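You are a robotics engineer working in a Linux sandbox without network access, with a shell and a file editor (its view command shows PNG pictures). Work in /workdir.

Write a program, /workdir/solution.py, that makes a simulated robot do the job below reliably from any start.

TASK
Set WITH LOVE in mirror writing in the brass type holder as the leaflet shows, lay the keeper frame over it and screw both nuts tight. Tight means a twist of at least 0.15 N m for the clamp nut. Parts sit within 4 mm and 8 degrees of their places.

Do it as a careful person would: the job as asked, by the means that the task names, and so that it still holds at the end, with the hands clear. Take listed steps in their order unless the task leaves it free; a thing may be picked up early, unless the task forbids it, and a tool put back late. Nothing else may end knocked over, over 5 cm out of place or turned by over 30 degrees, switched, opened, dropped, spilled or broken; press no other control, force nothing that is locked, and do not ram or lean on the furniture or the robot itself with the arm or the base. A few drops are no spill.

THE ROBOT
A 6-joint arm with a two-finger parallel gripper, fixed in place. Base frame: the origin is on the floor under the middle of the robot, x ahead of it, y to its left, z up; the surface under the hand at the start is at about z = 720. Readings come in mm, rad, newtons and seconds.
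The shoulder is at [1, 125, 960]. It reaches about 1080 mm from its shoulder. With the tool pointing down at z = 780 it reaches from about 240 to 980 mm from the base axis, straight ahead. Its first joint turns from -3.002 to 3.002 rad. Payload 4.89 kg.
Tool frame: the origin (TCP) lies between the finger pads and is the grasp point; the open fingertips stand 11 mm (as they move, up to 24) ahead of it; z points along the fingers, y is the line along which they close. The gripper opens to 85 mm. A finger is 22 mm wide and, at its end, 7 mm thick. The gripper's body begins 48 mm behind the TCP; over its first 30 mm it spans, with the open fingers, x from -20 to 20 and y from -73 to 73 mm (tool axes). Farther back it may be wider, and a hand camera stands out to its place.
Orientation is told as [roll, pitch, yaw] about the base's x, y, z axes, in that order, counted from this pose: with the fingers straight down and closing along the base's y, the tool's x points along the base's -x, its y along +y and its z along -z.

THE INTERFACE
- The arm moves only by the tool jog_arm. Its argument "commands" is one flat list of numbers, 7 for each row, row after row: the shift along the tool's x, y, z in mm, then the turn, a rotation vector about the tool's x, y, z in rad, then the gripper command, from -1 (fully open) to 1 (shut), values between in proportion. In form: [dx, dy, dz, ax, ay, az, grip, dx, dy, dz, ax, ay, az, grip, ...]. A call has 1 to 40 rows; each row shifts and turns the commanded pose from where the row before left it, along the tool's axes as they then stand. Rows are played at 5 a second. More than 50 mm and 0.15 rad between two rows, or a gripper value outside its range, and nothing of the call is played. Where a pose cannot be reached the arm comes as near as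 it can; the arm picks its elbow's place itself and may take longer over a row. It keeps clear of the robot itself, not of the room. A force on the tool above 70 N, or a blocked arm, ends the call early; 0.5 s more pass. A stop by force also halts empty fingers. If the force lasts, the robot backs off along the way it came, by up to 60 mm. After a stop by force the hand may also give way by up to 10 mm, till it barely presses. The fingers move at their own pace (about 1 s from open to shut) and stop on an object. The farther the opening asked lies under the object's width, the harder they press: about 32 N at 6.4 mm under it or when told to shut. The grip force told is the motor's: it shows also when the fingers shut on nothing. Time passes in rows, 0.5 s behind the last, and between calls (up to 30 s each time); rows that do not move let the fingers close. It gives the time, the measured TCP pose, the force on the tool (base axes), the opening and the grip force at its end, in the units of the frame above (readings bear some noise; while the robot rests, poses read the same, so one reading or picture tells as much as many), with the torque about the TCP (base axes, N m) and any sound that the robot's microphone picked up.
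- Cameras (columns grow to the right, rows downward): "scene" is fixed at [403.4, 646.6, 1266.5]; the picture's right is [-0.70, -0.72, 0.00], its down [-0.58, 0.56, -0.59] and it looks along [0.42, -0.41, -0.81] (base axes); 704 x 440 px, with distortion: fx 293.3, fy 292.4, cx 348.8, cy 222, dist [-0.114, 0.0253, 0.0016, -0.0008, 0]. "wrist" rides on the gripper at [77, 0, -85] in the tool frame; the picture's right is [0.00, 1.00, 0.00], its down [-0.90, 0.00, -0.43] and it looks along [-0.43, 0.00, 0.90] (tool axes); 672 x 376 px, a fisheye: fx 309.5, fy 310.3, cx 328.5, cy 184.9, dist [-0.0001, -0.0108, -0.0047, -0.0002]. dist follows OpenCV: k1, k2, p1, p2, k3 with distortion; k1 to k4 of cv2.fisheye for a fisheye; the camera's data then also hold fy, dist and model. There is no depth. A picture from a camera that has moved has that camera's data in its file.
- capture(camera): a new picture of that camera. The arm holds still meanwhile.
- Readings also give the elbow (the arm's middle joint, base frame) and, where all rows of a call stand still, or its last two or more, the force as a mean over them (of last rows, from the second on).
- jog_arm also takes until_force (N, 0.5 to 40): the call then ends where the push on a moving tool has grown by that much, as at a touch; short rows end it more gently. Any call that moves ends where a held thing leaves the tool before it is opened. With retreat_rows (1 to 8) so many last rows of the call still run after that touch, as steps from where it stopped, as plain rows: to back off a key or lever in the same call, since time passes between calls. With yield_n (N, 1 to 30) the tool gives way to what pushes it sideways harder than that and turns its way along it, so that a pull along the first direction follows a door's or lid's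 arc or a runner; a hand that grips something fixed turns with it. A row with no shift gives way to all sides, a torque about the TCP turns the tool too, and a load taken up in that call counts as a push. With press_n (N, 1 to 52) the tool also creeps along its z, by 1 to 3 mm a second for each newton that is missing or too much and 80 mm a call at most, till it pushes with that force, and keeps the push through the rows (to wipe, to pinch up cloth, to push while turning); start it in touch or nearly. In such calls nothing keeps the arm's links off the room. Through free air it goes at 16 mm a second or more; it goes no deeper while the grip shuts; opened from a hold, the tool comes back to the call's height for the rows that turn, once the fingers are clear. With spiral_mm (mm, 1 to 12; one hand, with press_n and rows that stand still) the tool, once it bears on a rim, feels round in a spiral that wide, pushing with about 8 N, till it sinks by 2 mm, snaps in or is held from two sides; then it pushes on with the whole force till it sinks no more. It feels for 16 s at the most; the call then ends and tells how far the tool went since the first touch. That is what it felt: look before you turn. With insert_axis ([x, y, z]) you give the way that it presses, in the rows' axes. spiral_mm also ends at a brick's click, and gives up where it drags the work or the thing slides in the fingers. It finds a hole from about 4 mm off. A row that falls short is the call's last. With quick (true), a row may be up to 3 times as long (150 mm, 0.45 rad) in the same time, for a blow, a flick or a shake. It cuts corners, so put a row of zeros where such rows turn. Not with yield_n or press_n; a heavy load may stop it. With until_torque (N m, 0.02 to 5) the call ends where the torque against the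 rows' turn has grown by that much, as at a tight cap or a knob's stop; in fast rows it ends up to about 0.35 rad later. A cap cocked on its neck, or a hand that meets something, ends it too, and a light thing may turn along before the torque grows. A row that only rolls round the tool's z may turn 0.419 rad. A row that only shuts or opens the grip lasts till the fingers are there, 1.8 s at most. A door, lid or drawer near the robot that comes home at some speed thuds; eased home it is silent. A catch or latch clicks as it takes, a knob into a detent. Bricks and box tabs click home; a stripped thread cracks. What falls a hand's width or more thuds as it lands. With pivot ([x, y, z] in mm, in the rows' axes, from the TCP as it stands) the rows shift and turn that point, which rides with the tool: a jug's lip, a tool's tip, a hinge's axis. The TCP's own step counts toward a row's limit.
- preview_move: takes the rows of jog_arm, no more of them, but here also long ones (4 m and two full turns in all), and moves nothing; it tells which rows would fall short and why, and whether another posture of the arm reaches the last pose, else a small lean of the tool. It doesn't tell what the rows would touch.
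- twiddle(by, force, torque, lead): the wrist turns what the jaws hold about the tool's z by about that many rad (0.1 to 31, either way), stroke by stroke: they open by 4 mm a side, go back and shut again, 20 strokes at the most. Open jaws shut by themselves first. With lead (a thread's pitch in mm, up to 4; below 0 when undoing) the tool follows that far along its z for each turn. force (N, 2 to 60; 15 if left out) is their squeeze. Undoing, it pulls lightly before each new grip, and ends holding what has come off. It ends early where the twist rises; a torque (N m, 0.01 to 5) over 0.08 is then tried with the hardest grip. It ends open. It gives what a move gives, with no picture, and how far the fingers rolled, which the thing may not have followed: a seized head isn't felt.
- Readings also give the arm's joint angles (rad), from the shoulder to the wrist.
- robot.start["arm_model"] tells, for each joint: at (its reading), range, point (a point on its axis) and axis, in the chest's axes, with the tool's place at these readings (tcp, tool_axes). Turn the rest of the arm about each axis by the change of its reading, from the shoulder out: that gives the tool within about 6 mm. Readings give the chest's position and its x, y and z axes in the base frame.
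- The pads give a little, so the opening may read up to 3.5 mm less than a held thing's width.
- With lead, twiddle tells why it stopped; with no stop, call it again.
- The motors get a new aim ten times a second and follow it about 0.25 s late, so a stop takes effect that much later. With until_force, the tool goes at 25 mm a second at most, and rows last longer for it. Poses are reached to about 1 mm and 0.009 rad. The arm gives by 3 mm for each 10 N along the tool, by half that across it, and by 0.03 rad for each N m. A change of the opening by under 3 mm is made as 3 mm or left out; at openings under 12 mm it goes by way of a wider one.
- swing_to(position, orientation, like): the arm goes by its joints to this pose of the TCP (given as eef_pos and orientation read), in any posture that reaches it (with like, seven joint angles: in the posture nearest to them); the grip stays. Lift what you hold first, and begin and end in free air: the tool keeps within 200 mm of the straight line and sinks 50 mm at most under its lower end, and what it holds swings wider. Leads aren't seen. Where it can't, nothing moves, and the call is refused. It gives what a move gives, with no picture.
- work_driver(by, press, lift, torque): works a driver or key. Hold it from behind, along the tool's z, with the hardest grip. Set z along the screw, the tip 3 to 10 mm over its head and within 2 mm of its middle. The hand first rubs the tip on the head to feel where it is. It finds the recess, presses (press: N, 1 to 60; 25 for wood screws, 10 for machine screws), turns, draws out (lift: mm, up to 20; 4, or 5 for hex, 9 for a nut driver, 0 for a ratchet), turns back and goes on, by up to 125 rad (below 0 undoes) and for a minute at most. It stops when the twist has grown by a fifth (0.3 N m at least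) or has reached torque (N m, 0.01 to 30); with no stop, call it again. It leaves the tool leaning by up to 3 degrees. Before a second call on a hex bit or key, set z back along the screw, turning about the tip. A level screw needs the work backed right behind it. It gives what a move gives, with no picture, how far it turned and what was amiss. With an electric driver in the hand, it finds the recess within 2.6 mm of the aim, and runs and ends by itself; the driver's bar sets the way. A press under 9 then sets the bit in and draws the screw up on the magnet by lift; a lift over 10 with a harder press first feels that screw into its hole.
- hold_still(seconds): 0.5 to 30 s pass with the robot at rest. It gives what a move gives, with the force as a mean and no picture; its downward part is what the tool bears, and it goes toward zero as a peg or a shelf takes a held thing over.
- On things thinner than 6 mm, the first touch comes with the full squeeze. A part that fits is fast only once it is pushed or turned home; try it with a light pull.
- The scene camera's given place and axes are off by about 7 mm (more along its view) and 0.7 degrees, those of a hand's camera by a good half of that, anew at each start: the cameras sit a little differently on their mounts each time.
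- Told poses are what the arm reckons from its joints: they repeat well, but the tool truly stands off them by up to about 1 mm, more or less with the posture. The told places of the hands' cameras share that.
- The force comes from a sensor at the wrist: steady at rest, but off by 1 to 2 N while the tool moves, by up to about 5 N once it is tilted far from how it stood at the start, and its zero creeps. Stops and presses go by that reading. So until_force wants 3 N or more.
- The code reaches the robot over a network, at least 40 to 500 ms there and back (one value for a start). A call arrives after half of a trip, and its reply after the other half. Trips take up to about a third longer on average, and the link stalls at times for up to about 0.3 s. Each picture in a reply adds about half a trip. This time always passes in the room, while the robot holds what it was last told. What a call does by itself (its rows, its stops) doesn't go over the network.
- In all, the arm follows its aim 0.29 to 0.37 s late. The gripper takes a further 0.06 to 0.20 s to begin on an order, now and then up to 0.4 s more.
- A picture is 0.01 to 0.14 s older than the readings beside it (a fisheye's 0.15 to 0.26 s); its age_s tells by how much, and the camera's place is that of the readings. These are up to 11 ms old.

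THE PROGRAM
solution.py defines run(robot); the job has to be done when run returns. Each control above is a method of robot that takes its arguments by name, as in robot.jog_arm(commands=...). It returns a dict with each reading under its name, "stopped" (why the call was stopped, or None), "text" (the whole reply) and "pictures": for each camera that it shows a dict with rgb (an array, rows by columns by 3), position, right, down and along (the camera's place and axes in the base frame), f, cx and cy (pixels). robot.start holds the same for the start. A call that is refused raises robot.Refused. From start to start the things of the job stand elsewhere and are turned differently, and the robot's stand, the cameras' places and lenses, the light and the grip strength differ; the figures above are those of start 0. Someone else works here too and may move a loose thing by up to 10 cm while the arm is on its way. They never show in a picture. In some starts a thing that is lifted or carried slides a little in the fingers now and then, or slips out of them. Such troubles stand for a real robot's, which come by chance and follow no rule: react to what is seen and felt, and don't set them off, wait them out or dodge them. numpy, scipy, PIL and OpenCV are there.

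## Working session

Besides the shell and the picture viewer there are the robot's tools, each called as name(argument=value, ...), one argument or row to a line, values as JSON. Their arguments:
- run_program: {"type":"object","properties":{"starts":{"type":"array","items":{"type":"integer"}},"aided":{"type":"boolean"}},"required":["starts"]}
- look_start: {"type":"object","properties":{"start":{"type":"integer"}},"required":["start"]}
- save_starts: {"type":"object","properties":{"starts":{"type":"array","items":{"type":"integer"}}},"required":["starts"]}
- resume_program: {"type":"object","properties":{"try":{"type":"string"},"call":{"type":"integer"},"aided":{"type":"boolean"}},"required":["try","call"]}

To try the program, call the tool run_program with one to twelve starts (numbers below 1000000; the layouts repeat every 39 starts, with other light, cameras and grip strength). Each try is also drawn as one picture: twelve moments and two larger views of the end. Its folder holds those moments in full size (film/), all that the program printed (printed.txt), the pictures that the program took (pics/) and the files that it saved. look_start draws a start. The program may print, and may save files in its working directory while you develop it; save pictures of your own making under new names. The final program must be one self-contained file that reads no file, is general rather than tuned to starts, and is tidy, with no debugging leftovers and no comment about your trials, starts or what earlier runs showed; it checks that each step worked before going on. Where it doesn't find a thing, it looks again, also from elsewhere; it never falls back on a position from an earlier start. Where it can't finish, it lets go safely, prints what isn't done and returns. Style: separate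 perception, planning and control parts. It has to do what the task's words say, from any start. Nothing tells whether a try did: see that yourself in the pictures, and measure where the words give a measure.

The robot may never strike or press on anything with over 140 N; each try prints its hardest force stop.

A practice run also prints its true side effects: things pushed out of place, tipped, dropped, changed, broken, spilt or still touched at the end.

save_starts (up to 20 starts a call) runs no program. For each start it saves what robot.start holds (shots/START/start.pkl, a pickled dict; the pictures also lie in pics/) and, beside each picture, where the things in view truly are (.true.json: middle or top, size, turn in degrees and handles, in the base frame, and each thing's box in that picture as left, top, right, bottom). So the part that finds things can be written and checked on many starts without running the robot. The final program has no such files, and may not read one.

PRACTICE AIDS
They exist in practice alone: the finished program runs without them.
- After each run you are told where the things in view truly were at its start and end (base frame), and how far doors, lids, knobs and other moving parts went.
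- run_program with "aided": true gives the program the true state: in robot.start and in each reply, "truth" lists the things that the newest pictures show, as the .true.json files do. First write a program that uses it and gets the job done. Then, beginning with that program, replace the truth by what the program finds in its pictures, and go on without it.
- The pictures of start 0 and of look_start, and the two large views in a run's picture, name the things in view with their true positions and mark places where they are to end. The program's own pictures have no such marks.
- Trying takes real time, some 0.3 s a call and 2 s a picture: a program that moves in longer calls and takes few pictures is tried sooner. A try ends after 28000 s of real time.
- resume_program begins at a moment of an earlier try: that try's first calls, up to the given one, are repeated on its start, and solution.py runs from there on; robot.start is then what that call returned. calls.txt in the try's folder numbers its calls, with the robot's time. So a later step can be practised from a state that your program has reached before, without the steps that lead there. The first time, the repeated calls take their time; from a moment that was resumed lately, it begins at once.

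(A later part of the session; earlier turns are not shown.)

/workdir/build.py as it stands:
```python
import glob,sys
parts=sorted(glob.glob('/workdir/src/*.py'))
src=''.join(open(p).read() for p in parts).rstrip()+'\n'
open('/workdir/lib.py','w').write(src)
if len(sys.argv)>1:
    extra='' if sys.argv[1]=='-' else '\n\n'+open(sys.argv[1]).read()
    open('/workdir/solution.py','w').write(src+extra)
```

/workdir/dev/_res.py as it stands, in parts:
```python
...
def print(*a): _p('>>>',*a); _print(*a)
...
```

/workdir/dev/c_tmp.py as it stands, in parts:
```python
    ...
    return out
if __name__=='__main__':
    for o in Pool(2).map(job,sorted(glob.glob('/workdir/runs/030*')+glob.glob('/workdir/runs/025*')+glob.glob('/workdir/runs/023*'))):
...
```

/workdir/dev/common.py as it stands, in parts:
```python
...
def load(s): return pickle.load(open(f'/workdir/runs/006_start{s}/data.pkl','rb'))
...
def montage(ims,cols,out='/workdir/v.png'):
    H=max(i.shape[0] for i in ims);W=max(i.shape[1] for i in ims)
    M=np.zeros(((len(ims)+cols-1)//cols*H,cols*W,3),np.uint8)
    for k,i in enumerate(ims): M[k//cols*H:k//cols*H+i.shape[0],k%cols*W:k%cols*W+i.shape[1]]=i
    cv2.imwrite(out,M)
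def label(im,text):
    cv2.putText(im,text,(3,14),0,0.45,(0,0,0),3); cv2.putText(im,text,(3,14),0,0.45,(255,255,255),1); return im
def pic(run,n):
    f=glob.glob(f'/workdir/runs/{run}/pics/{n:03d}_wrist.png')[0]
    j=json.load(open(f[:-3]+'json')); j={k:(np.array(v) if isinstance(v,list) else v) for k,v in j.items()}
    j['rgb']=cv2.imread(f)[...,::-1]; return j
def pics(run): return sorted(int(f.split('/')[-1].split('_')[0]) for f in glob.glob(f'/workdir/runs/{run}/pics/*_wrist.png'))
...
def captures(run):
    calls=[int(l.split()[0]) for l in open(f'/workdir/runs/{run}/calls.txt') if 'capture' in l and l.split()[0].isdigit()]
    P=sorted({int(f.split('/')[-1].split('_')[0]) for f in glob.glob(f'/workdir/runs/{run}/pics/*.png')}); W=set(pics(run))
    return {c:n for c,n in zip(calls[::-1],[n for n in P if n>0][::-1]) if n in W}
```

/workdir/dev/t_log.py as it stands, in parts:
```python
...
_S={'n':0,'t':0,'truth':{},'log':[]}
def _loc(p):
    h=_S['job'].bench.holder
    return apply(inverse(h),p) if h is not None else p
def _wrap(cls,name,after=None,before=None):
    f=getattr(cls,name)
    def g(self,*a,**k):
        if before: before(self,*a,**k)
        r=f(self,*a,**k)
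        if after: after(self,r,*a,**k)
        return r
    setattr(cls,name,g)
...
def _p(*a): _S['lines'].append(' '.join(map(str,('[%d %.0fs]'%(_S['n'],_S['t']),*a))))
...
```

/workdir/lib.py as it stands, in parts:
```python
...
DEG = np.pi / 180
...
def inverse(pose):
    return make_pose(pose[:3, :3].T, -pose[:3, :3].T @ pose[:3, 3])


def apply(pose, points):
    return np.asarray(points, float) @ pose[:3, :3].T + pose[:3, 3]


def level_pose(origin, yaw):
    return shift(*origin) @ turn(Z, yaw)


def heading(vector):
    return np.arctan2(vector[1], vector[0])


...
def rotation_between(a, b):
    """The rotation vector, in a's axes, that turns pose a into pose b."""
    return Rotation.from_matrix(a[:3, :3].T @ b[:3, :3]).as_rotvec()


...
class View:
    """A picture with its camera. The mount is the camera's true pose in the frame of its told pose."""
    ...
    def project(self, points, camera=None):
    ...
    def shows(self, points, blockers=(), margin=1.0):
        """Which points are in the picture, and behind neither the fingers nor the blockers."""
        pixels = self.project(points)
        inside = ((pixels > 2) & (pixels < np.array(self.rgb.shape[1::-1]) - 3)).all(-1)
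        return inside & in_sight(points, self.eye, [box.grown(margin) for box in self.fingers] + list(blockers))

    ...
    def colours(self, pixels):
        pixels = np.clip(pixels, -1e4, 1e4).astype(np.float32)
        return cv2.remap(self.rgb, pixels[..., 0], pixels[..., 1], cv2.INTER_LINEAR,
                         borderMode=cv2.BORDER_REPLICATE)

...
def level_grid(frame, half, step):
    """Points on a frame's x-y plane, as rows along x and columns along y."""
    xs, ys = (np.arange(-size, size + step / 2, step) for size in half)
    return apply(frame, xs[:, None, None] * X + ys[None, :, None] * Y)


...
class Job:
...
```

run_program(
  starts=[338,339,340,342,343,348,4017,5540,12332,77778,250009,999995],
)

```text
start 338: the program ran to its end; ended at 1547 s after 910 calls; force stops 0; side effects: none; picture: runs/044_start338/film.png
truly, at the start (base frame, mm): letter w slug middle [610.0, 316.0, 741.0], turned -35.0 degrees; letter i slug middle [381.0, 412.0, 741.0], turned 53.0 degrees; letter t slug middle [283.0, 665.0, 727.0], turned -51.0 degrees; letter h slug middle [553.0, 313.0, 741.0], turned 45.0 degrees; spacer slug middle [576.0, 236.0, 738.0], turned 172.0 degrees; letter l slug middle [296.0, 584.0, 741.0], turned 115.0 degrees; letter o slug middle [242.0, 622.0, 731.0], turned 133.0 degrees; letter v slug middle [669.0, 259.0, 741.0], turned -55.0 degrees; letter e slug middle [397.0, 348.0, 726.0], turned -139.0 degrees; keeper frame middle [605.0, 534.0, 742.0], turned -45.0 degrees; clamp nut middle [442.0, 640.0, 749.0], turned -45.0 degrees; clamp nut middle [711.0, 371.0, 749.0], turned -45.0 degrees; type holder middle [527.0, 456.0, 745.0], turned -45.0 degrees; type kit board middle [534.0, 463.0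, 733.0], turned -45.0 degrees
truly, at the end (base frame, mm): letter w slug middle [566.0, 418.0, 749.0], turned -45.0 degrees; letter i slug middle [554.0, 429.0, 749.0], turned 135.0 degrees; letter t slug middle [546.0, 437.0, 749.0], turned -45.0 degrees; letter h slug middle [535.0, 448.0, 749.0], turned 135.0 degrees; spacer slug middle [527.0, 457.0, 746.0], turned 135.0 degrees; letter l slug middle [520.0, 464.0, 749.0], turned -45.0 degrees; letter o slug middle [509.0, 474.0, 749.0], turned 135.0 degrees; letter v slug middle [497.0, 486.0, 749.0], turned -45.0 degrees; letter e slug middle [487.0, 497.0, 749.0], turned -45.0 degrees; keeper frame middle [528.0, 456.0, 746.0], turned -45.0 degrees; clamp nut middle [467.0, 517.0, 756.0], turned 88.0 degrees; clamp nut middle [588.0, 395.0, 756.0], turned 86.0 degrees; letter n slug middle [414.0, 555.0, 741.0], turned -45.0 degrees; type holder middle [527.0, 456.0, 745.0], turned -45.0 degrees; type kit board middle [534.0, 463.0, 733.0], turned -45.0 degrees; letter k slug middle [332.0, 545.0, 741.0], turned -45.0 degrees
A nut is down on the keeper frame and holds 0.31 N m.
A nut is down on the keeper frame and holds 0.29 N m.
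Done.

start 339: the program ran to its end; ended at 1411 s after 810 calls; force stops 0; side effects: none; picture: runs/044_start339/film.png
truly, at the start (base frame, mm): letter w slug middle [561.0, 429.0, 741.0], turned 16.0 degrees; letter i slug middle [619.0, 477.0, 741.0], turned -122.0 degrees; letter t slug middle [490.0, 528.0, 741.0], turned 70.0 degrees; letter h slug middle [416.0, 614.0, 741.0], turned 136.0 degrees; spacer slug middle [838.0, 230.0, 738.0], turned -59.0 degrees; letter l slug middle [655.0, 354.0, 741.0], turned -10.0 degrees; letter o slug middle [583.0, 503.0, 741.0], turned 90.0 degrees; letter v slug middle [764.0, 360.0, 741.0], turned 36.0 degrees; letter e slug middle [643.0, 437.0, 741.0], turned -38.0 degrees; keeper frame middle [781.0, 569.0, 742.0], turned -45.0 degrees; clamp nut middle [619.0, 675.0, 749.0], turned -45.0 degrees; clamp nut middle [887.0, 407.0, 749.0], turned -45.0 degrees
truly, at the end (base frame, mm): letter w slug middle [743.0, 454.0, 749.0], turned -45.0 degrees; letter i slug middle [732.0, 465.0, 749.0], turned -45.0 degrees; letter t slug middle [723.0, 473.0, 749.0], turned -45.0 degrees; letter h slug middle [712.0, 484.0, 749.0], turned -45.0 degrees; spacer slug middle [704.0, 493.0, 746.0], turned 135.0 degrees; letter l slug middle [697.0, 499.0, 749.0], turned -45.0 degrees; letter o slug middle [687.0, 510.0, 749.0], turned -45.0 degrees; letter v slug middle [675.0, 522.0, 749.0], turned -45.0 degrees; letter e slug middle [664.0, 532.0, 749.0], turned -45.0 degrees; keeper frame middle [705.0, 492.0, 746.0], turned -45.0 degrees; clamp nut middle [644.0, 552.0, 756.0], turned 90.0 degrees; clamp nut middle [765.0, 431.0, 756.0], turned 179.0 degrees; letter n slug middle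 [591.0, 591.0, 741.0], turned -45.0 degrees; letter k slug middle [509.0, 580.0, 741.0], turned -45.0 degrees; type holder middle [704.0, 492.0, 745.0], turned -45.0 degrees; type kit board middle [711.0, 499.0, 733.0], turned -45.0 degrees
Could not yet set the line of type: a move was cut short (stopped in row 15: the held thing left the tool; the commanded pose is now the measured one).
Could not yet set the line of type: a move was cut short (stopped in row 24: the held thing left the tool; the commanded pose is now the measured one).
A nut is down on the keeper frame and holds 0.30 N m.
A nut is down on the keeper frame and holds 0.29 N m.
Done.

start 340: the program ran to its end; ended at 1506 s after 844 calls; force stops 0; side effects: none; picture: runs/044_start340/film.png
truly, at the start (base frame, mm): letter w slug middle [665.0, 288.0, 741.0], turned 64.0 degrees; letter i slug middle [486.0, 296.0, 741.0], turned 160.0 degrees; letter t slug middle [342.0, 408.0, 736.0], turned 142.0 degrees; letter h slug middle [247.0, 595.0, 741.0], turned 72.0 degrees; spacer slug middle [552.0, 261.0, 738.0], turned 66.0 degrees; letter l slug middle [301.0, 667.0, 731.0], turned 138.0 degrees; letter o slug middle [370.0, 377.0, 731.0], turned -87.0 degrees; letter v slug middle [693.0, 233.0, 741.0], turned -70.0 degrees; letter e slug middle [582.0, 329.0, 741.0], turned -121.0 degrees; keeper frame middle [605.0, 534.0, 742.0], turned -45.0 degrees; clamp nut middle [442.0, 640.0, 749.0], turned -45.0 degrees; clamp nut middle [711.0, 371.0, 749.0], turned -45.0 degrees
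truly, at the end (base frame, mm): letter w slug middle [565.0, 418.0, 749.0], turned -45.0 degrees; letter i slug middle [554.0, 429.0, 749.0], turned -45.0 degrees; letter t slug middle [546.0, 437.0, 749.0], turned -45.0 degrees; letter h slug middle [535.0, 449.0, 749.0], turned 135.0 degrees; spacer slug middle [526.0, 457.0, 746.0], turned -45.0 degrees; letter l slug middle [520.0, 464.0, 749.0], turned -45.0 degrees; letter o slug middle [509.0, 474.0, 749.0], turned -45.0 degrees; letter v slug middle [497.0, 487.0, 749.0], turned -45.0 degrees; letter e slug middle [487.0, 497.0, 749.0], turned -45.0 degrees; keeper frame middle [527.0, 456.0, 746.0], turned -45.0 degrees; clamp nut middle [467.0, 517.0, 756.0], turned 87.0 degrees; clamp nut middle [588.0, 395.0, 756.0], turned 85.0 degrees; letter n slug middle [414.0, 555.0, 741.0], turned -45.0 degrees; type holder middle [527.0, 456.0, 745.0], turned -45.0 degrees; type kit board middle [534.0, 463.0, 733.0], turned -45.0 degrees; letter k slug middle [332.0, 545.0, 741.0], turned -45.0 degrees
A nut is down on the keeper frame and holds 0.32 N m.
A nut is down on the keeper frame and holds 0.31 N m.
Done.

start 342: the program ran to its end; ended at 1394 s after 816 calls; force stops 0; side effects: none; picture: runs/044_start342/film.png
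truly, at the start (base frame, mm): letter w slug middle [719.0, 268.0, 741.0], turned -25.0 degrees; letter i slug middle [540.0, 313.0, 741.0], turned -9.0 degrees; letter t slug middle [574.0, 392.0, 741.0], turned -162.0 degrees; letter h slug middle [352.0, 462.0, 731.0], turned -133.0 degrees; spacer slug middle [515.0, 430.0, 738.0], turned -43.0 degrees; letter l slug middle [279.0, 588.0, 731.0], turned 166.0 degrees; letter o slug middle [512.0, 362.0, 741.0], turned -123.0 degrees; letter v slug middle [640.0, 286.0, 741.0], turned 122.0 degrees; letter e slug middle [699.0, 191.0, 741.0], turned 164.0 degrees; keeper frame middle [675.0, 534.0, 742.0], turned -45.0 degrees; clamp nut middle [513.0, 640.0, 749.0], turned -45.0 degrees; clamp nut middle [781.0, 371.0, 749.0], turned -45.0 degrees; letter k slug middle [403.0, 544.0, 741.0], turned -45.0 degrees; letter n slug middle [484.0, 555.0, 741.0], turned -45.0 degrees; type holder middle [598.0, 456.0, 745.0], turned -45.0 degrees; type kit board middle [605.0, 463.0, 733.0], turned -45.0 degrees
truly, at the end (base frame, mm): letter w slug middle [636.0, 418.0, 749.0], turned -45.0 degrees; letter i slug middle [624.0, 429.0, 749.0], turned -45.0 degrees; letter t slug middle [616.0, 437.0, 749.0], turned -45.0 degrees; letter h slug middle [605.0, 448.0, 749.0], turned -45.0 degrees; spacer slug middle [597.0, 457.0, 746.0], turned 135.0 degrees; letter l slug middle [590.0, 463.0, 749.0], turned -45.0 degrees; letter o slug middle [580.0, 474.0, 749.0], turned -45.0 degrees; letter v slug middle [568.0, 486.0, 749.0], turned -45.0 degrees; letter e slug middle [557.0, 496.0, 749.0], turned -45.0 degrees; keeper frame middle [597.0, 456.0, 746.0], turned -45.0 degrees; clamp nut middle [537.0,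 516.0, 756.0], turned 87.0 degrees; clamp nut middle [659.0, 395.0, 756.0], turned 89.0 degrees; letter n slug middle [484.0, 555.0, 741.0], turned -45.0 degrees; type holder middle [598.0, 456.0, 745.0], turned -45.0 degrees; type kit board middle [605.0, 463.0, 733.0], turned -45.0 degrees; letter k slug middle [403.0, 545.0, 741.0], turned -45.0 degrees
A nut is down on the keeper frame and holds 0.32 N m.
A nut is down on the keeper frame and holds 0.31 N m.
Done.

start 343: the program ran to its end; ended at 2344 s after 1267 calls; force stops 0; side effects: none; picture: runs/044_start343/film.png
truly, at the start (base frame, mm): letter w slug middle [367.0, 505.0, 731.0], turned 35.0 degrees; letter i slug middle [553.0, 492.0, 741.0], turned 180.0 degrees; letter t slug middle [296.0, 634.0, 741.0], turned 180.0 degrees; letter h slug middle [407.0, 605.0, 741.0], turned -75.0 degrees; spacer slug middle [609.0, 442.0, 738.0], turned -19.0 degrees; letter l slug middle [378.0, 732.0, 741.0], turned -45.0 degrees; letter o slug middle [294.0, 744.0, 729.0], turned -52.0 degrees; letter v slug middle [447.0, 527.0, 741.0], turned -9.0 degrees; letter e slug middle [548.0, 428.0, 741.0], turned -42.0 degrees; keeper frame middle [640.0, 640.0, 742.0], turned -45.0 degrees; clamp nut middle [746.0, 478.0, 749.0], turned -45.0 degrees; letter k slug middle [367.0, 651.0, 741.0], turned -45.0 degrees; letter n slug middle [449.0, 661.0, 741.0], turned -45.0 degrees; type holder middle [562.0, 562.0, 745.0], turned -45.0 degrees; type kit board middle [569.0, 569.0, 733.0], turned -45.0 degrees
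truly, at the end (base frame, mm): letter w slug middle [601.0, 524.0, 749.0], turned -45.0 degrees; letter i slug middle [589.0, 535.0, 749.0], turned 135.0 degrees; letter t slug middle [581.0, 544.0, 749.0], turned -45.0 degrees; letter h slug middle [570.0, 554.0, 749.0], turned 135.0 degrees; spacer slug middle [561.0, 563.0, 746.0], turned 135.0 degrees; letter l slug middle [555.0, 570.0, 749.0], turned -45.0 degrees; letter o slug middle [544.0, 580.0, 749.0], turned -45.0 degrees; letter v slug middle [532.0, 592.0, 749.0], turned -45.0 degrees; letter e slug middle [522.0, 602.0, 749.0], turned -45.0 degrees; keeper frame middle [562.0, 562.0, 746.0], turned -44.0 degrees; clamp nut middle [501.0, 623.0, 756.0], turned 84.0 degrees; clamp nut middle [623.0, 501.0, 756.0], turned 85.0 degrees; letter n slug middle [449.0, 661.0, 741.0], turned -45.0 degrees; type holder middle [562.0, 562.0, 745.0], turned -45.0 degrees; type kit board middle [569.0, 570.0, 733.0], turned -45.0 degrees; letter k slug middle [368.0, 651.0, 741.0], turned -45.0 degrees
Could not yet set the line of type: the letter L does not go down into its place.
Could not yet set the line of type: the letter L does not go down into its place.
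Could not yet set the line of type: the letter L does not go down into its place.
Could not yet set the line of type: the letter E does not go down into its place.
Could not yet set the line of type: the letter E does not go down into its place.
A nut is down on the keeper frame and holds 0.32 N m.
A nut is down on the keeper frame and holds 0.33 N m.
Done.

start 348: the program ran to its end; ended at 1460 s after 879 calls; force stops 0; side effects: none; picture: runs/044_start348/film.png
truly, at the start (base frame, mm): letter w slug middle [718.0, 221.0, 741.0], turned -144.0 degrees; letter i slug middle [542.0, 336.0, 731.0], turned 141.0 degrees; letter t slug middle [470.0, 486.0, 741.0], turned -153.0 degrees; letter h slug middle [599.0, 422.0, 741.0], turned -132.0 degrees; letter l slug middle [655.0, 399.0, 741.0], turned 62.0 degrees; letter o slug middle [398.0, 598.0, 741.0], turned -18.0 degrees; letter v slug middle [491.0, 393.0, 731.0], turned -142.0 degrees; letter e slug middle [453.0, 440.0, 731.0], turned 26.0 degrees; keeper frame middle [711.0, 569.0, 742.0], turned -45.0 degrees; clamp nut middle [548.0, 675.0, 749.0], turned -45.0 degrees; clamp nut middle [817.0, 407.0, 749.0], turned -45.0 degrees; letter k slug middle [438.0, 580.0, 741.0], turned -45.0 degrees
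truly, at the end (base frame, mm): letter w slug middle [672.0, 453.0, 749.0], turned -45.0 degrees; letter i slug middle [660.0, 464.0, 749.0], turned -45.0 degrees; letter t slug middle [652.0, 472.0, 749.0], turned -45.0 degrees; letter h slug middle [641.0, 484.0, 749.0], turned -45.0 degrees; spacer slug middle [633.0, 492.0, 746.0], turned 135.0 degrees; letter l slug middle [626.0, 499.0, 749.0], turned -45.0 degrees; letter o slug middle [615.0, 509.0, 749.0], turned -45.0 degrees; letter v slug middle [604.0, 521.0, 749.0], turned -45.0 degrees; letter e slug middle [593.0, 532.0, 749.0], turned -45.0 degrees; keeper frame middle [634.0, 492.0, 746.0], turned -45.0 degrees; clamp nut middle [573.0, 552.0, 756.0], turned 86.0 degrees; clamp nut middle [694.0, 430.0, 756.0], turned 88.0 degrees; letter n slug middle [520.0, 590.0, 741.0], turned -45.0 degrees; letter k slug middle [438.0, 580.0, 741.0], turned -45.0 degrees; type holder middle [633.0, 491.0, 745.0], turned -45.0 degrees; type kit board middle [640.0, 499.0, 733.0], turned -45.0 degrees
Could not yet set the line of type: a move was cut short (stopped in row 4: the held thing left the tool; the commanded pose is now the measured one).
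Could not yet lay the keeper frame on: a move was cut short (stopped in row 4: the held thing left the tool; the commanded pose is now the measured one).
A nut is down on the keeper frame and holds 0.31 N m.
A nut is down on the keeper frame and holds 0.28 N m.
Done.

start 4017: the program ran to its end; ended at 2025 s after 1028 calls; force stops 0; side effects: none; picture: runs/044_start4017/film.png
truly, at the start (base frame, mm): letter w slug middle [460.0, 489.0, 741.0], turned 92.0 degrees; letter i slug middle [612.0, 326.0, 741.0], turned 168.0 degrees; letter t slug middle [494.0, 383.0, 731.0], turned -32.0 degrees; letter h slug middle [327.0, 554.0, 728.0], turned -128.0 degrees; spacer slug middle [760.0, 322.0, 738.0], turned 11.0 degrees; letter l slug middle [573.0, 478.0, 741.0], turned -174.0 degrees; letter o slug middle [385.0, 540.0, 741.0], turned 53.0 degrees; letter v slug middle [533.0, 348.0, 731.0], turned 166.0 degrees; letter e slug middle [435.0, 521.0, 741.0], turned -46.0 degrees; keeper frame middle [675.0, 605.0, 742.0], turned -45.0 degrees; clamp nut middle [513.0, 711.0, 749.0], turned -45.0 degrees; clamp nut middle [781.0, 442.0, 749.0], turned -45.0 degrees
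truly, at the end (base frame, mm): letter w slug middle [637.0, 489.0, 749.0], turned -45.0 degrees; letter i slug middle [625.0, 500.0, 749.0], turned -45.0 degrees; letter t slug middle [617.0, 508.0, 749.0], turned -45.0 degrees; letter h slug middle [606.0, 519.0, 749.0], turned -45.0 degrees; letter l slug middle [591.0, 535.0, 749.0], turned -45.0 degrees; letter o slug middle [580.0, 545.0, 749.0], turned 135.0 degrees; letter v slug middle [568.0, 557.0, 749.0], turned -45.0 degrees; letter e slug middle [558.0, 567.0, 749.0], turned -45.0 degrees; keeper frame middle [598.0, 528.0, 746.0], turned -45.0 degrees; clamp nut middle [538.0, 588.0, 756.0], turned 87.0 degrees; clamp nut middle [659.0, 466.0, 756.0], turned 88.0 degrees; letter n slug middle [484.0, 626.0, 741.0], turned -45.0 degrees; letter k slug middle [403.0, 615.0, 741.0], turned -45.0 degrees; type holder middle [598.0, 527.0, 745.0], turned -45.0 degrees; type kit board middle [605.0, 534.0, 733.0], turned -45.0 degrees; foil type leaflet middle [798.0, 722.0, 853.0], turned -45.0 degrees
Could not yet set the line of type: a move was cut short (stopped in row 12: the held thing left the tool; the commanded pose is now the measured one).
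Could not yet set the line of type: a move was cut short (stopped in row 5: the held thing left the tool; the commanded pose is now the measured one).
Could not yet set the line of type: a move was cut short (stopped in row 4: the held thing left the tool; the commanded pose is now the measured one).
Could not yet set the line of type: a move was cut short (stopped in row 6: the held thing left the tool; the commanded pose is now the measured one).
Could not yet set the line of type: a move was cut short (stopped in row 6: the held thing left the tool; the commanded pose is now the measured one).
A nut is down on the keeper frame and holds 0.30 N m.
A nut is down on the keeper frame and holds 0.34 N m.
Done.

start 5540: the program ran to its end; ended at 1785 s after 954 calls; force stops 0; side effects: none; picture: runs/044_start5540/film.png
truly, at the start (base frame, mm): letter w slug middle [429.0, 495.0, 741.0], turned 72.0 degrees; letter i slug middle [402.0, 460.0, 741.0], turned 116.0 degrees; letter t slug middle [593.0, 342.0, 741.0], turned 138.0 degrees; letter h slug middle [438.0, 429.0, 741.0], turned 179.0 degrees; spacer slug middle [689.0, 325.0, 738.0], turned 57.0 degrees; letter l slug middle [298.0, 646.0, 741.0], turned -147.0 degrees; letter o slug middle [308.0, 564.0, 741.0], turned 29.0 degrees; letter v slug middle [698.0, 254.0, 731.0], turned -39.0 degrees; letter e slug middle [485.0, 474.0, 741.0], turned -19.0 degrees; keeper frame middle [605.0, 605.0, 742.0], turned -45.0 degrees; clamp nut middle [442.0, 711.0, 749.0], turned -45.0 degrees; clamp nut middle [711.0, 442.0, 749.0], turned -45.0 degrees; letter k slug middle [332.0, 615.0, 741.0], turned -45.0 degrees; letter n slug middle [414.0, 626.0, 741.0], turned -45.0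 degrees; type holder middle [527.0, 527.0, 745.0], turned -45.0 degrees; type kit board middle [534.0, 534.0, 733.0], turned -45.0 degrees
truly, at the end (base frame, mm): letter w slug middle [566.0, 489.0, 749.0], turned -45.0 degrees; letter i slug middle [555.0, 500.0, 749.0], turned -45.0 degrees; letter t slug middle [546.0, 508.0, 749.0], turned -45.0 degrees; letter h slug middle [535.0, 519.0, 749.0], turned -45.0 degrees; spacer slug middle [527.0, 528.0, 746.0], turned -45.0 degrees; letter l slug middle [520.0, 535.0, 749.0], turned -45.0 degrees; letter o slug middle [510.0, 545.0, 749.0], turned -45.0 degrees; letter v slug middle [498.0, 557.0, 749.0], turned -45.0 degrees; letter e slug middle [487.0, 568.0, 749.0], turned -45.0 degrees; keeper frame middle [528.0, 527.0, 746.0], turned -45.0 degrees; clamp nut middle [467.0, 588.0, 756.0], turned 84.0 degrees; clamp nut middle [588.0, 466.0, 756.0], turned 85.0 degrees; letter n slug middle [414.0, 626.0, 741.0], turned -45.0 degrees; letter k slug middle [333.0, 615.0, 741.0], turned -45.0 degrees; type holder middle [528.0, 527.0, 745.0], turned -45.0 degrees; type kit board middle [534.0, 534.0, 733.0], turned -45.0 degrees
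Could not yet set the line of type: a move was cut short (stopped in row 4: the held thing left the tool; the commanded pose is now the measured one).
Could not yet set the line of type: the letter L does not go down into its place.
A nut is down on the keeper frame and holds 0.33 N m.
A nut is down on the keeper frame and holds 0.32 N m.
Done.

start 12332: the program ran to its end; ended at 1439 s after 763 calls; force stops 0; side effects: none; picture: runs/044_start12332/film.png
truly, at the start (base frame, mm): letter w slug middle [711.0, 368.0, 741.0], turned -20.0 degrees; letter i slug middle [865.0, 181.0, 741.0], turned -56.0 degrees; letter t slug middle [523.0, 504.0, 741.0], turned 145.0 degrees; letter h slug middle [584.0, 535.0, 741.0], turned 27.0 degrees; spacer slug middle [592.0, 397.0, 738.0], turned 176.0 degrees; letter l slug middle [572.0, 596.0, 741.0], turned -64.0 degrees; letter o slug middle [547.0, 476.0, 741.0], turned 130.0 degrees; letter v slug middle [734.0, 294.0, 741.0], turned 29.0 degrees; letter e slug middle [656.0, 346.0, 741.0], turned -42.0 degrees; keeper frame middle [817.0, 534.0, 742.0], turned -45.0 degrees; clamp nut middle [654.0, 640.0, 749.0], turned -45.0 degrees; clamp nut middle [923.0, 371.0, 749.0], turned -45.0 degrees; letter k slug middle [544.0, 544.0, 741.0], turned -45.0 degrees; letter n slug middle [626.0, 555.0, 741.0], turned -45.0 degrees
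truly, at the end (base frame, mm): letter w slug middle [778.0, 418.0, 749.0], turned -45.0 degrees; letter i slug middle [767.0, 429.0, 749.0], turned -45.0 degrees; letter t slug middle [759.0, 437.0, 749.0], turned -45.0 degrees; letter h slug middle [748.0, 448.0, 749.0], turned 135.0 degrees; spacer slug middle [739.0, 457.0, 746.0], turned -45.0 degrees; letter l slug middle [732.0, 464.0, 749.0], turned -45.0 degrees; letter o slug middle [722.0, 474.0, 749.0], turned -45.0 degrees; letter v slug middle [710.0, 486.0, 749.0], turned -45.0 degrees; letter e slug middle [699.0, 496.0, 749.0], turned -45.0 degrees; keeper frame middle [740.0, 455.0, 746.0], turned -45.0 degrees; clamp nut middle [679.0, 517.0, 756.0], turned 82.0 degrees; clamp nut middle [800.0, 395.0, 756.0], turned -138.0 degrees; letter n slug middle [626.0, 555.0, 741.0], turned -45.0 degrees; type holder middle [740.0, 456.0, 745.0], turned -45.0 degrees; type kit board middle [746.0, 463.0, 733.0], turned -45.0 degrees; letter k slug middle [545.0, 545.0, 741.0], turned -45.0 degrees
A nut is down on the keeper frame and holds 0.32 N m.
A nut is down on the keeper frame and holds 0.31 N m.
Done.

start 77778: the program ran to its end; ended at 1715 s after 1004 calls; force stops 0; side effects: none; picture: runs/044_start77778/film.png
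truly, at the start (base frame, mm): letter w slug middle [663.0, 317.0, 741.0], turned 56.0 degrees; letter i slug middle [496.0, 317.0, 724.0], turned 46.0 degrees; letter t slug middle [613.0, 250.0, 741.0], turned -62.0 degrees; letter h slug middle [525.0, 426.0, 741.0], turned -48.0 degrees; spacer slug middle [692.0, 255.0, 738.0], turned -111.0 degrees; letter l slug middle [432.0, 443.0, 741.0], turned 90.0 degrees; letter o slug middle [343.0, 524.0, 741.0], turned -97.0 degrees; letter v slug middle [547.0, 301.0, 741.0], turned -139.0 degrees; letter e slug middle [721.0, 172.0, 741.0], turned 62.0 degrees; keeper frame middle [711.0, 499.0, 742.0], turned -45.0 degrees; clamp nut middle [548.0, 605.0, 749.0], turned -45.0 degrees; clamp nut middle [817.0, 336.0, 749.0], turned -45.0 degrees; letter k slug middle [438.0, 509.0, 741.0], turned -45.0 degrees
truly, at the end (base frame, mm): letter w slug middle [671.0, 382.0, 749.0], turned -45.0 degrees; letter i slug middle [660.0, 394.0, 749.0], turned -45.0 degrees; letter t slug middle [652.0, 402.0, 749.0], turned -45.0 degrees; letter h slug middle [641.0, 413.0, 749.0], turned -45.0 degrees; spacer slug middle [633.0, 421.0, 746.0], turned -45.0 degrees; letter l slug middle [626.0, 428.0, 749.0], turned -45.0 degrees; letter o slug middle [616.0, 439.0, 749.0], turned 135.0 degrees; letter v slug middle [604.0, 451.0, 749.0], turned -45.0 degrees; letter e slug middle [593.0, 461.0, 749.0], turned -45.0 degrees; keeper frame middle [634.0, 421.0, 746.0], turned -45.0 degrees; clamp nut middle [573.0, 482.0, 756.0], turned 88.0 degrees; clamp nut middle [694.0, 359.0, 756.0], turned 85.0 degrees; letter n slug middle [520.0, 520.0, 741.0], turned -45.0 degrees; letter k slug middle [439.0, 509.0, 741.0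], turned -45.0 degrees; type holder middle [633.0, 421.0, 745.0], turned -45.0 degrees; type kit board middle [640.0, 428.0, 733.0], turned -45.0 degrees
Could not yet set the line of type: a move was cut short (stopped in row 21: the held thing left the tool; the commanded pose is now the measured one).
Could not yet set the line of type: a move was cut short (stopped in row 11: the held thing left the tool; the commanded pose is now the measured one).
Could not yet set the line of type: a move was cut short (stopped in row 31: the held thing left the tool; the commanded pose is now the measured one).
Could not yet set the line of type: a move was cut short (stopped in row 4: the held thing left the tool; the commanded pose is now the measured one).
A nut is down on the keeper frame and holds 0.34 N m.
A nut is down on the keeper frame and holds 0.32 N m.
Done.

start 250009: the program ran to its end; ended at 1575 s after 822 calls; force stops 0; side effects: none; picture: runs/044_start250009/film.png
truly, at the start (base frame, mm): letter w slug middle [707.0, 195.0, 737.0], turned 0.0 degrees; letter i slug middle [548.0, 336.0, 741.0], turned -163.0 degrees; letter t slug middle [340.0, 404.0, 731.0], turned 160.0 degrees; letter h slug middle [418.0, 424.0, 741.0], turned 119.0 degrees; spacer slug middle [457.0, 339.0, 738.0], turned 100.0 degrees; letter l slug middle [463.0, 439.0, 741.0], turned -168.0 degrees; letter o slug middle [268.0, 521.0, 741.0], turned -154.0 degrees; letter v slug middle [586.0, 255.0, 741.0], turned -10.0 degrees; letter e slug middle [414.0, 326.0, 731.0], turned 176.0 degrees; keeper frame middle [605.0, 534.0, 742.0], turned -45.0 degrees; clamp nut middle [442.0, 640.0, 749.0], turned -45.0 degrees; clamp nut middle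 [711.0, 371.0, 749.0], turned -45.0 degrees; letter k slug middle [332.0, 544.0, 741.0], turned -45.0 degrees; letter n slug middle [414.0, 555.0, 741.0], turned -45.0 degrees
truly, at the end (base frame, mm): letter w slug middle [565.0, 417.0, 749.0], turned -45.0 degrees; letter i slug middle [554.0, 429.0, 749.0], turned -45.0 degrees; letter t slug middle [545.0, 437.0, 749.0], turned -45.0 degrees; letter h slug middle [535.0, 448.0, 749.0], turned -45.0 degrees; spacer slug middle [526.0, 456.0, 746.0], turned -45.0 degrees; letter l slug middle [519.0, 463.0, 749.0], turned -45.0 degrees; letter o slug middle [509.0, 474.0, 749.0], turned -45.0 degrees; letter v slug middle [497.0, 486.0, 749.0], turned -45.0 degrees; letter e slug middle [487.0, 496.0, 749.0], turned -45.0 degrees; keeper frame middle [527.0, 456.0, 746.0], turned -45.0 degrees; clamp nut middle [466.0, 516.0, 756.0], turned 84.0 degrees; clamp nut middle [587.0, 395.0, 756.0], turned 86.0 degrees; letter n slug middle [414.0, 555.0, 741.0], turned -45.0 degrees; type holder middle [527.0, 456.0, 745.0], turned -45.0 degrees; type kit board middle [534.0, 463.0, 733.0], turned -45.0 degrees; letter k slug middle [332.0, 544.0, 741.0], turned -45.0 degrees
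A nut is down on the keeper frame and holds 0.32 N m.
A nut is down on the keeper frame and holds 0.34 N m.
Done.

start 999995: the program ran to its end; ended at 1604 s after 905 calls; force stops 0; side effects: none; picture: runs/044_start999995/film.png
truly, at the start (base frame, mm): letter w slug middle [571.0, 388.0, 741.0], turned -82.0 degrees; letter i slug middle [450.0, 473.0, 741.0], turned -113.0 degrees; letter t slug middle [284.0, 598.0, 727.0], turned -139.0 degrees; letter h slug middle [396.0, 494.0, 736.0], turned -73.0 degrees; spacer slug middle [573.0, 452.0, 738.0], turned -43.0 degrees; letter l slug middle [520.0, 462.0, 741.0], turned -122.0 degrees; letter o slug middle [409.0, 693.0, 741.0], turned -127.0 degrees; letter v slug middle [463.0, 556.0, 741.0], turned 37.0 degrees; letter e slug middle [712.0, 315.0, 741.0], turned -174.0 degrees; keeper frame middle [640.0, 640.0, 742.0], turned -45.0 degrees; clamp nut middle [477.0, 746.0, 749.0], turned -45.0 degrees; clamp nut middle [746.0, 477.0, 749.0], turned -45.0 degrees; letter k slug middle [368.0, 651.0, 741.0], turned -45.0 degrees
truly, at the end (base frame, mm): letter w slug middle [601.0, 524.0, 749.0], turned -45.0 degrees; letter i slug middle [590.0, 535.0, 749.0], turned -45.0 degrees; letter t slug middle [581.0, 543.0, 749.0], turned -45.0 degrees; letter h slug middle [571.0, 554.0, 749.0], turned -45.0 degrees; spacer slug middle [562.0, 563.0, 746.0], turned -45.0 degrees; letter l slug middle [555.0, 570.0, 749.0], turned -45.0 degrees; letter o slug middle [545.0, 580.0, 749.0], turned -45.0 degrees; letter v slug middle [533.0, 593.0, 749.0], turned -45.0 degrees; letter e slug middle [523.0, 603.0, 749.0], turned -45.0 degrees; keeper frame middle [563.0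, 562.0, 746.0], turned -45.0 degrees; clamp nut middle [502.0, 623.0, 756.0], turned -140.0 degrees; clamp nut middle [623.0, 501.0, 756.0], turned 89.0 degrees; letter n slug middle [449.0, 661.0, 741.0], turned -45.0 degrees; letter k slug middle [368.0, 651.0, 741.0], turned -45.0 degrees; type holder middle [563.0, 562.0, 745.0], turned -45.0 degrees; type kit board middle [569.0, 569.0, 733.0], turned -45.0 degrees
Could not yet set the line of type: a move was cut short (stopped in row 4: the held thing left the tool; the commanded pose is now the measured one).
A nut is down on the keeper frame and holds 0.29 N m.
Could not yet screw the second nut tight: a move was cut short (stopped in row 27: the held thing left the tool; the commanded pose is now the measured one).
A nut is down on the keeper frame and holds 0.30 N m.
Done.
```

```bash
cd /workdir
cd dev; cat > lines.py <<'EOF'
from common import *
def show(prefix,H):
  ims=[]
  for s,(x,y) in H.items():
    run=f'{prefix}_start{s}'; P=pics(run); h=level_pose([x,y,767],-45*DEG)
    best=None
    for n in P[-26:]:
        v=View(pic(run,n),np.eye(4),85.0)
        pts=apply(h,np.array([[a,0,0] for a in range(-90,91,15)],float))
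        e=apply(inverse(h),v.eye)
        sc=v.shows(pts).mean()*100-abs(e[0])*0.2-0.1*e[2]+0.01*n
        if best is None or sc>best[0]: best=(sc,n,v)
    _,n,v=best
    g=np.swapaxes(level_grid(h,(112,30),0.6),0,1)[::-1]
    im=np.clip(v.colours(v.project(g))[...,::-1],0,255).astype(np.uint8).copy()
    ims.append(label(im,f'{s}'))
  montage(ims,3)
if __name__=='__main__':
  show('044',{338:(527,456),339:(704,492),340:(527,456),342:(598,456),343:(562,562),348:(633,491),4017:(598,527),5540:(528,527),12332:(740,456),77778:(633,421),250009:(527,456),999995:(563,562)})
EOF
python3 lines.py
python3 - <<'EOF'
from common import *
for run,xy in (('044_start343',(562,562)),('044_start5540',(528,527))):
    h=level_pose([*xy,751.5],-45*DEG); C=captures(run); out=[]
    for c in sorted(C):
        v=View(pic(run,C[c])); t=inverse(h)@v.tool
        if t[2,3]<75 and abs(t[0,3])<75 and abs(t[1,3])<70: out.append('%d:(%.0f,%.0f,%.0f,%s)'%(c,*t[:3,3],'F' if t[0,0]>0 else 'B'))
    print(run,' '.join(out[:70]))
EOF
```

```text
044_start343 4:(1,-4,73,F) 6:(54,-1,73,B) 8:(-56,-1,73,B) 10:(59,-1,74,F) 12:(-52,-1,74,F) 14:(61,-4,74,F) 16:(-60,-4,74,F) 111:(49,-62,51,F) 121:(53,8,57,F) 128:(49,-49,46,B) 130:(38,-50,46,F) 139:(27,-62,52,F) 149:(39,7,57,F) 166:(18,-62,52,F) 177:(27,9,57,F) 194:(4,-61,51,F) 198:(4,0,39,F) 202:(4,1,39,F) 206:(4,2,40,F) 210:(4,-0,40,F) 214:(3,0,39,F) 224:(11,9,57,F) 241:(-13,-61,52,F) 251:(0,8,57,F) 268:(-20,-61,51,F) 272:(-20,1,39,F) 276:(-20,1,39,F) 282:(-20,2,39,F) 286:(-20,0,39,F) 293:(-22,1,40,F) 300:(-18,1,39,F) 305:(-25,1,39,F) 309:(-30,1,39,F) 313:(-20,4,39,F) 330:(-13,-53,46,B) 332:(-24,-53,46,F) 334:(-13,-52,45,B) 336:(-24,-53,46,F) 346:(-20,-62,51,F) 350:(-20,0,39,F) 354:(-20,1,39,F) 358:(-21,2,40,F) 363:(-20,-1,40,F) 370:(-22,1,40,F) 377:(-20,1,39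,F) 382:(-24,2,39,F) 389:(-28,1,39,F) 394:(-21,4,39,F) 414:(-13,-53,46,B) 416:(-24,-53,46,F) 418:(-12,-53,46,B) 420:(-23,-53,46,F) 429:(-20,-62,52,F) 433:(-20,1,40,F) 437:(-20,1,40,F) 441:(-20,2,40,F) 446:(-20,-0,40,F) 452:(-22,0,40,F) 456:(-20,1,39,F) 460:(-25,0,40,F) 464:(-30,1,40,F) 468:(-21,3,40,F) 486:(-13,-54,45,B) 488:(-24,-53,46,F) 490:(-12,-53,45,B) 492:(-24,-53,46,F) 500:(-19,-61,51,F) 506:(-19,1,40,F) 510:(-20,0,40,F) 516:(-19,2,41,F)
044_start5540 67:(51,-62,57,F) 79:(53,6,62,F) 99:(29,-62,56,F) 109:(38,6,61,F) 127:(19,-62,56,F) 138:(27,6,62,F) 158:(6,-62,55,F) 170:(11,6,61,B) 187:(-12,-61,56,F) 198:(-1,7,61,F) 274:(-19,-61,57,F) 279:(-19,0,45,F) 283:(-19,0,45,F) 287:(-19,2,45,F) 291:(-19,-1,45,F) 295:(-20,1,45,F) 299:(-18,0,45,F) 304:(-23,1,44,F) 308:(-28,1,45,F) 312:(-19,3,43,F) 329:(-37,-56,51,B) 331:(-44,-56,50,F) 333:(-37,-55,51,B) 335:(-45,-55,50,F) 344:(-18,-62,57,F) 355:(-11,6,62,B) 400:(-30,-61,55,F) 405:(-31,1,47,F) 409:(-31,2,46,F) 414:(-31,2,47,F) 424:(-26,6,61,F) 444:(-47,-63,59,F) 455:(-43,6,62,F) 462:(12,-62,51,B) 464:(4,-64,51,F) 474:(-64,-62,55,F) 486:(-57,6,61,B) 501:(1,1,44,F)
```

View /workdir/v.png

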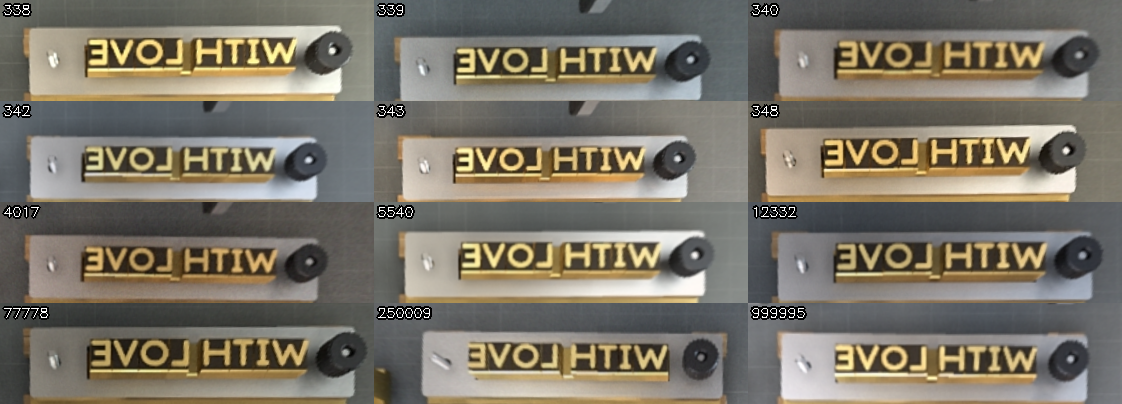

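```bash
cd /workdir; cat > dev/t_line.py <<'EOF'
exec(open('/workdir/dev/t_log.py').read()) if False else None
EOF
cp dev/t_log.py dev/t_line.py; cat >> dev/t_line.py <<'EOF'
_steps=Job.steps
Job.steps=lambda s:[(n,f,min(t,3)) for n,f,t in _steps(s)[:3]]
_wrap(Bench,'refit_holder',lambda s,r,v:_p('    refit',np.array2string(s.holder[:3,3],precision=2),'%.2f'%(heading(s.holder[:3,0])/DEG)))
def _after_feel(s,r,g,*a,**k):
    j=_S['job']
    if j.load and abs(_loc(s.pose[:3,3])[1])<10:
        p=inverse(j.bench.holder)@s.pose@j.load.held
        _p('      SLUG',np.array2string(p[:3,3],precision=2),np.array2string(rotation_between(np.eye(4),p)/DEG,precision=2),[l for l in _S['text'].splitlines() if l.startswith(('ft_force','moment'))])
_wrap(Arm,'feel',_after_feel)
EOF
python3 build.py dev/t_line.py
```

```text
(no output)
```

run_program(
  starts=[343],
  aided=true,
)

```text
start 343: the program ran to its end; ended at 1046 s after 548 calls; force stops 0; side effects: none; picture: runs/045_start343/film.png
truly, at the start (base frame, mm): letter w slug middle [367.0, 505.0, 731.0], turned 35.0 degrees; letter i slug middle [553.0, 492.0, 741.0], turned 180.0 degrees; letter t slug middle [296.0, 634.0, 741.0], turned 180.0 degrees; letter h slug middle [407.0, 605.0, 741.0], turned -75.0 degrees; spacer slug middle [609.0, 442.0, 738.0], turned -19.0 degrees; letter l slug middle [378.0, 732.0, 741.0], turned -45.0 degrees; letter o slug middle [294.0, 744.0, 729.0], turned -52.0 degrees; letter v slug middle [447.0, 527.0, 741.0], turned -9.0 degrees; letter e slug middle [548.0, 428.0, 741.0], turned -42.0 degrees; keeper frame middle [640.0, 640.0, 742.0], turned -45.0 degrees; clamp nut middle [746.0, 478.0, 749.0], turned -45.0 degrees; letter k slug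 middle [367.0, 651.0, 741.0], turned -45.0 degrees; letter n slug middle [449.0, 661.0, 741.0], turned -45.0 degrees; type holder middle [562.0, 562.0, 745.0], turned -45.0 degrees; type kit board middle [569.0, 569.0, 733.0], turned -45.0 degrees
truly, at the end (base frame, mm): letter w slug middle [601.0, 524.0, 749.0], turned -45.0 degrees; letter i slug middle [589.0, 535.0, 749.0], turned 135.0 degrees; letter t slug middle [582.0, 544.0, 749.0], turned -45.0 degrees; letter h slug middle [571.0, 555.0, 749.0], turned 135.0 degrees; spacer slug middle [562.0, 563.0, 746.0], turned -45.0 degrees; letter l slug middle [555.0, 570.0, 749.0], turned -45.0 degrees; letter o slug middle [545.0, 581.0, 749.0], turned -45.0 degrees; letter v slug middle [533.0, 592.0, 749.0], turned -45.0 degrees; letter e slug middle [479.0, 563.0, 741.0], turned 75.0 degrees; keeper frame middle [640.0, 640.0, 742.0], turned -45.0 degrees; clamp nut middle [477.0, 746.0, 749.0], turned -45.0 degrees; clamp nut middle [746.0, 478.0, 749.0], turned -45.0 degrees; type holder middle [563.0, 562.0, 745.0], turned -45.0 degrees; letter n slug middle [449.0, 661.0, 741.0], turned -45.0 degrees; type kit board middle [569.0, 569.0, 733.0], turned -45.0 degrees; letter k slug middle [367.0, 651.0, 741.0], turned -45.0 degrees
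Could not yet set the line of type: the letter L does not go down into its place.
Could not yet set the line of type: the letter O does not go down into its place.
Could not yet set the line of type: the letter E does not go down into its place.
Not done: set the line of type
```

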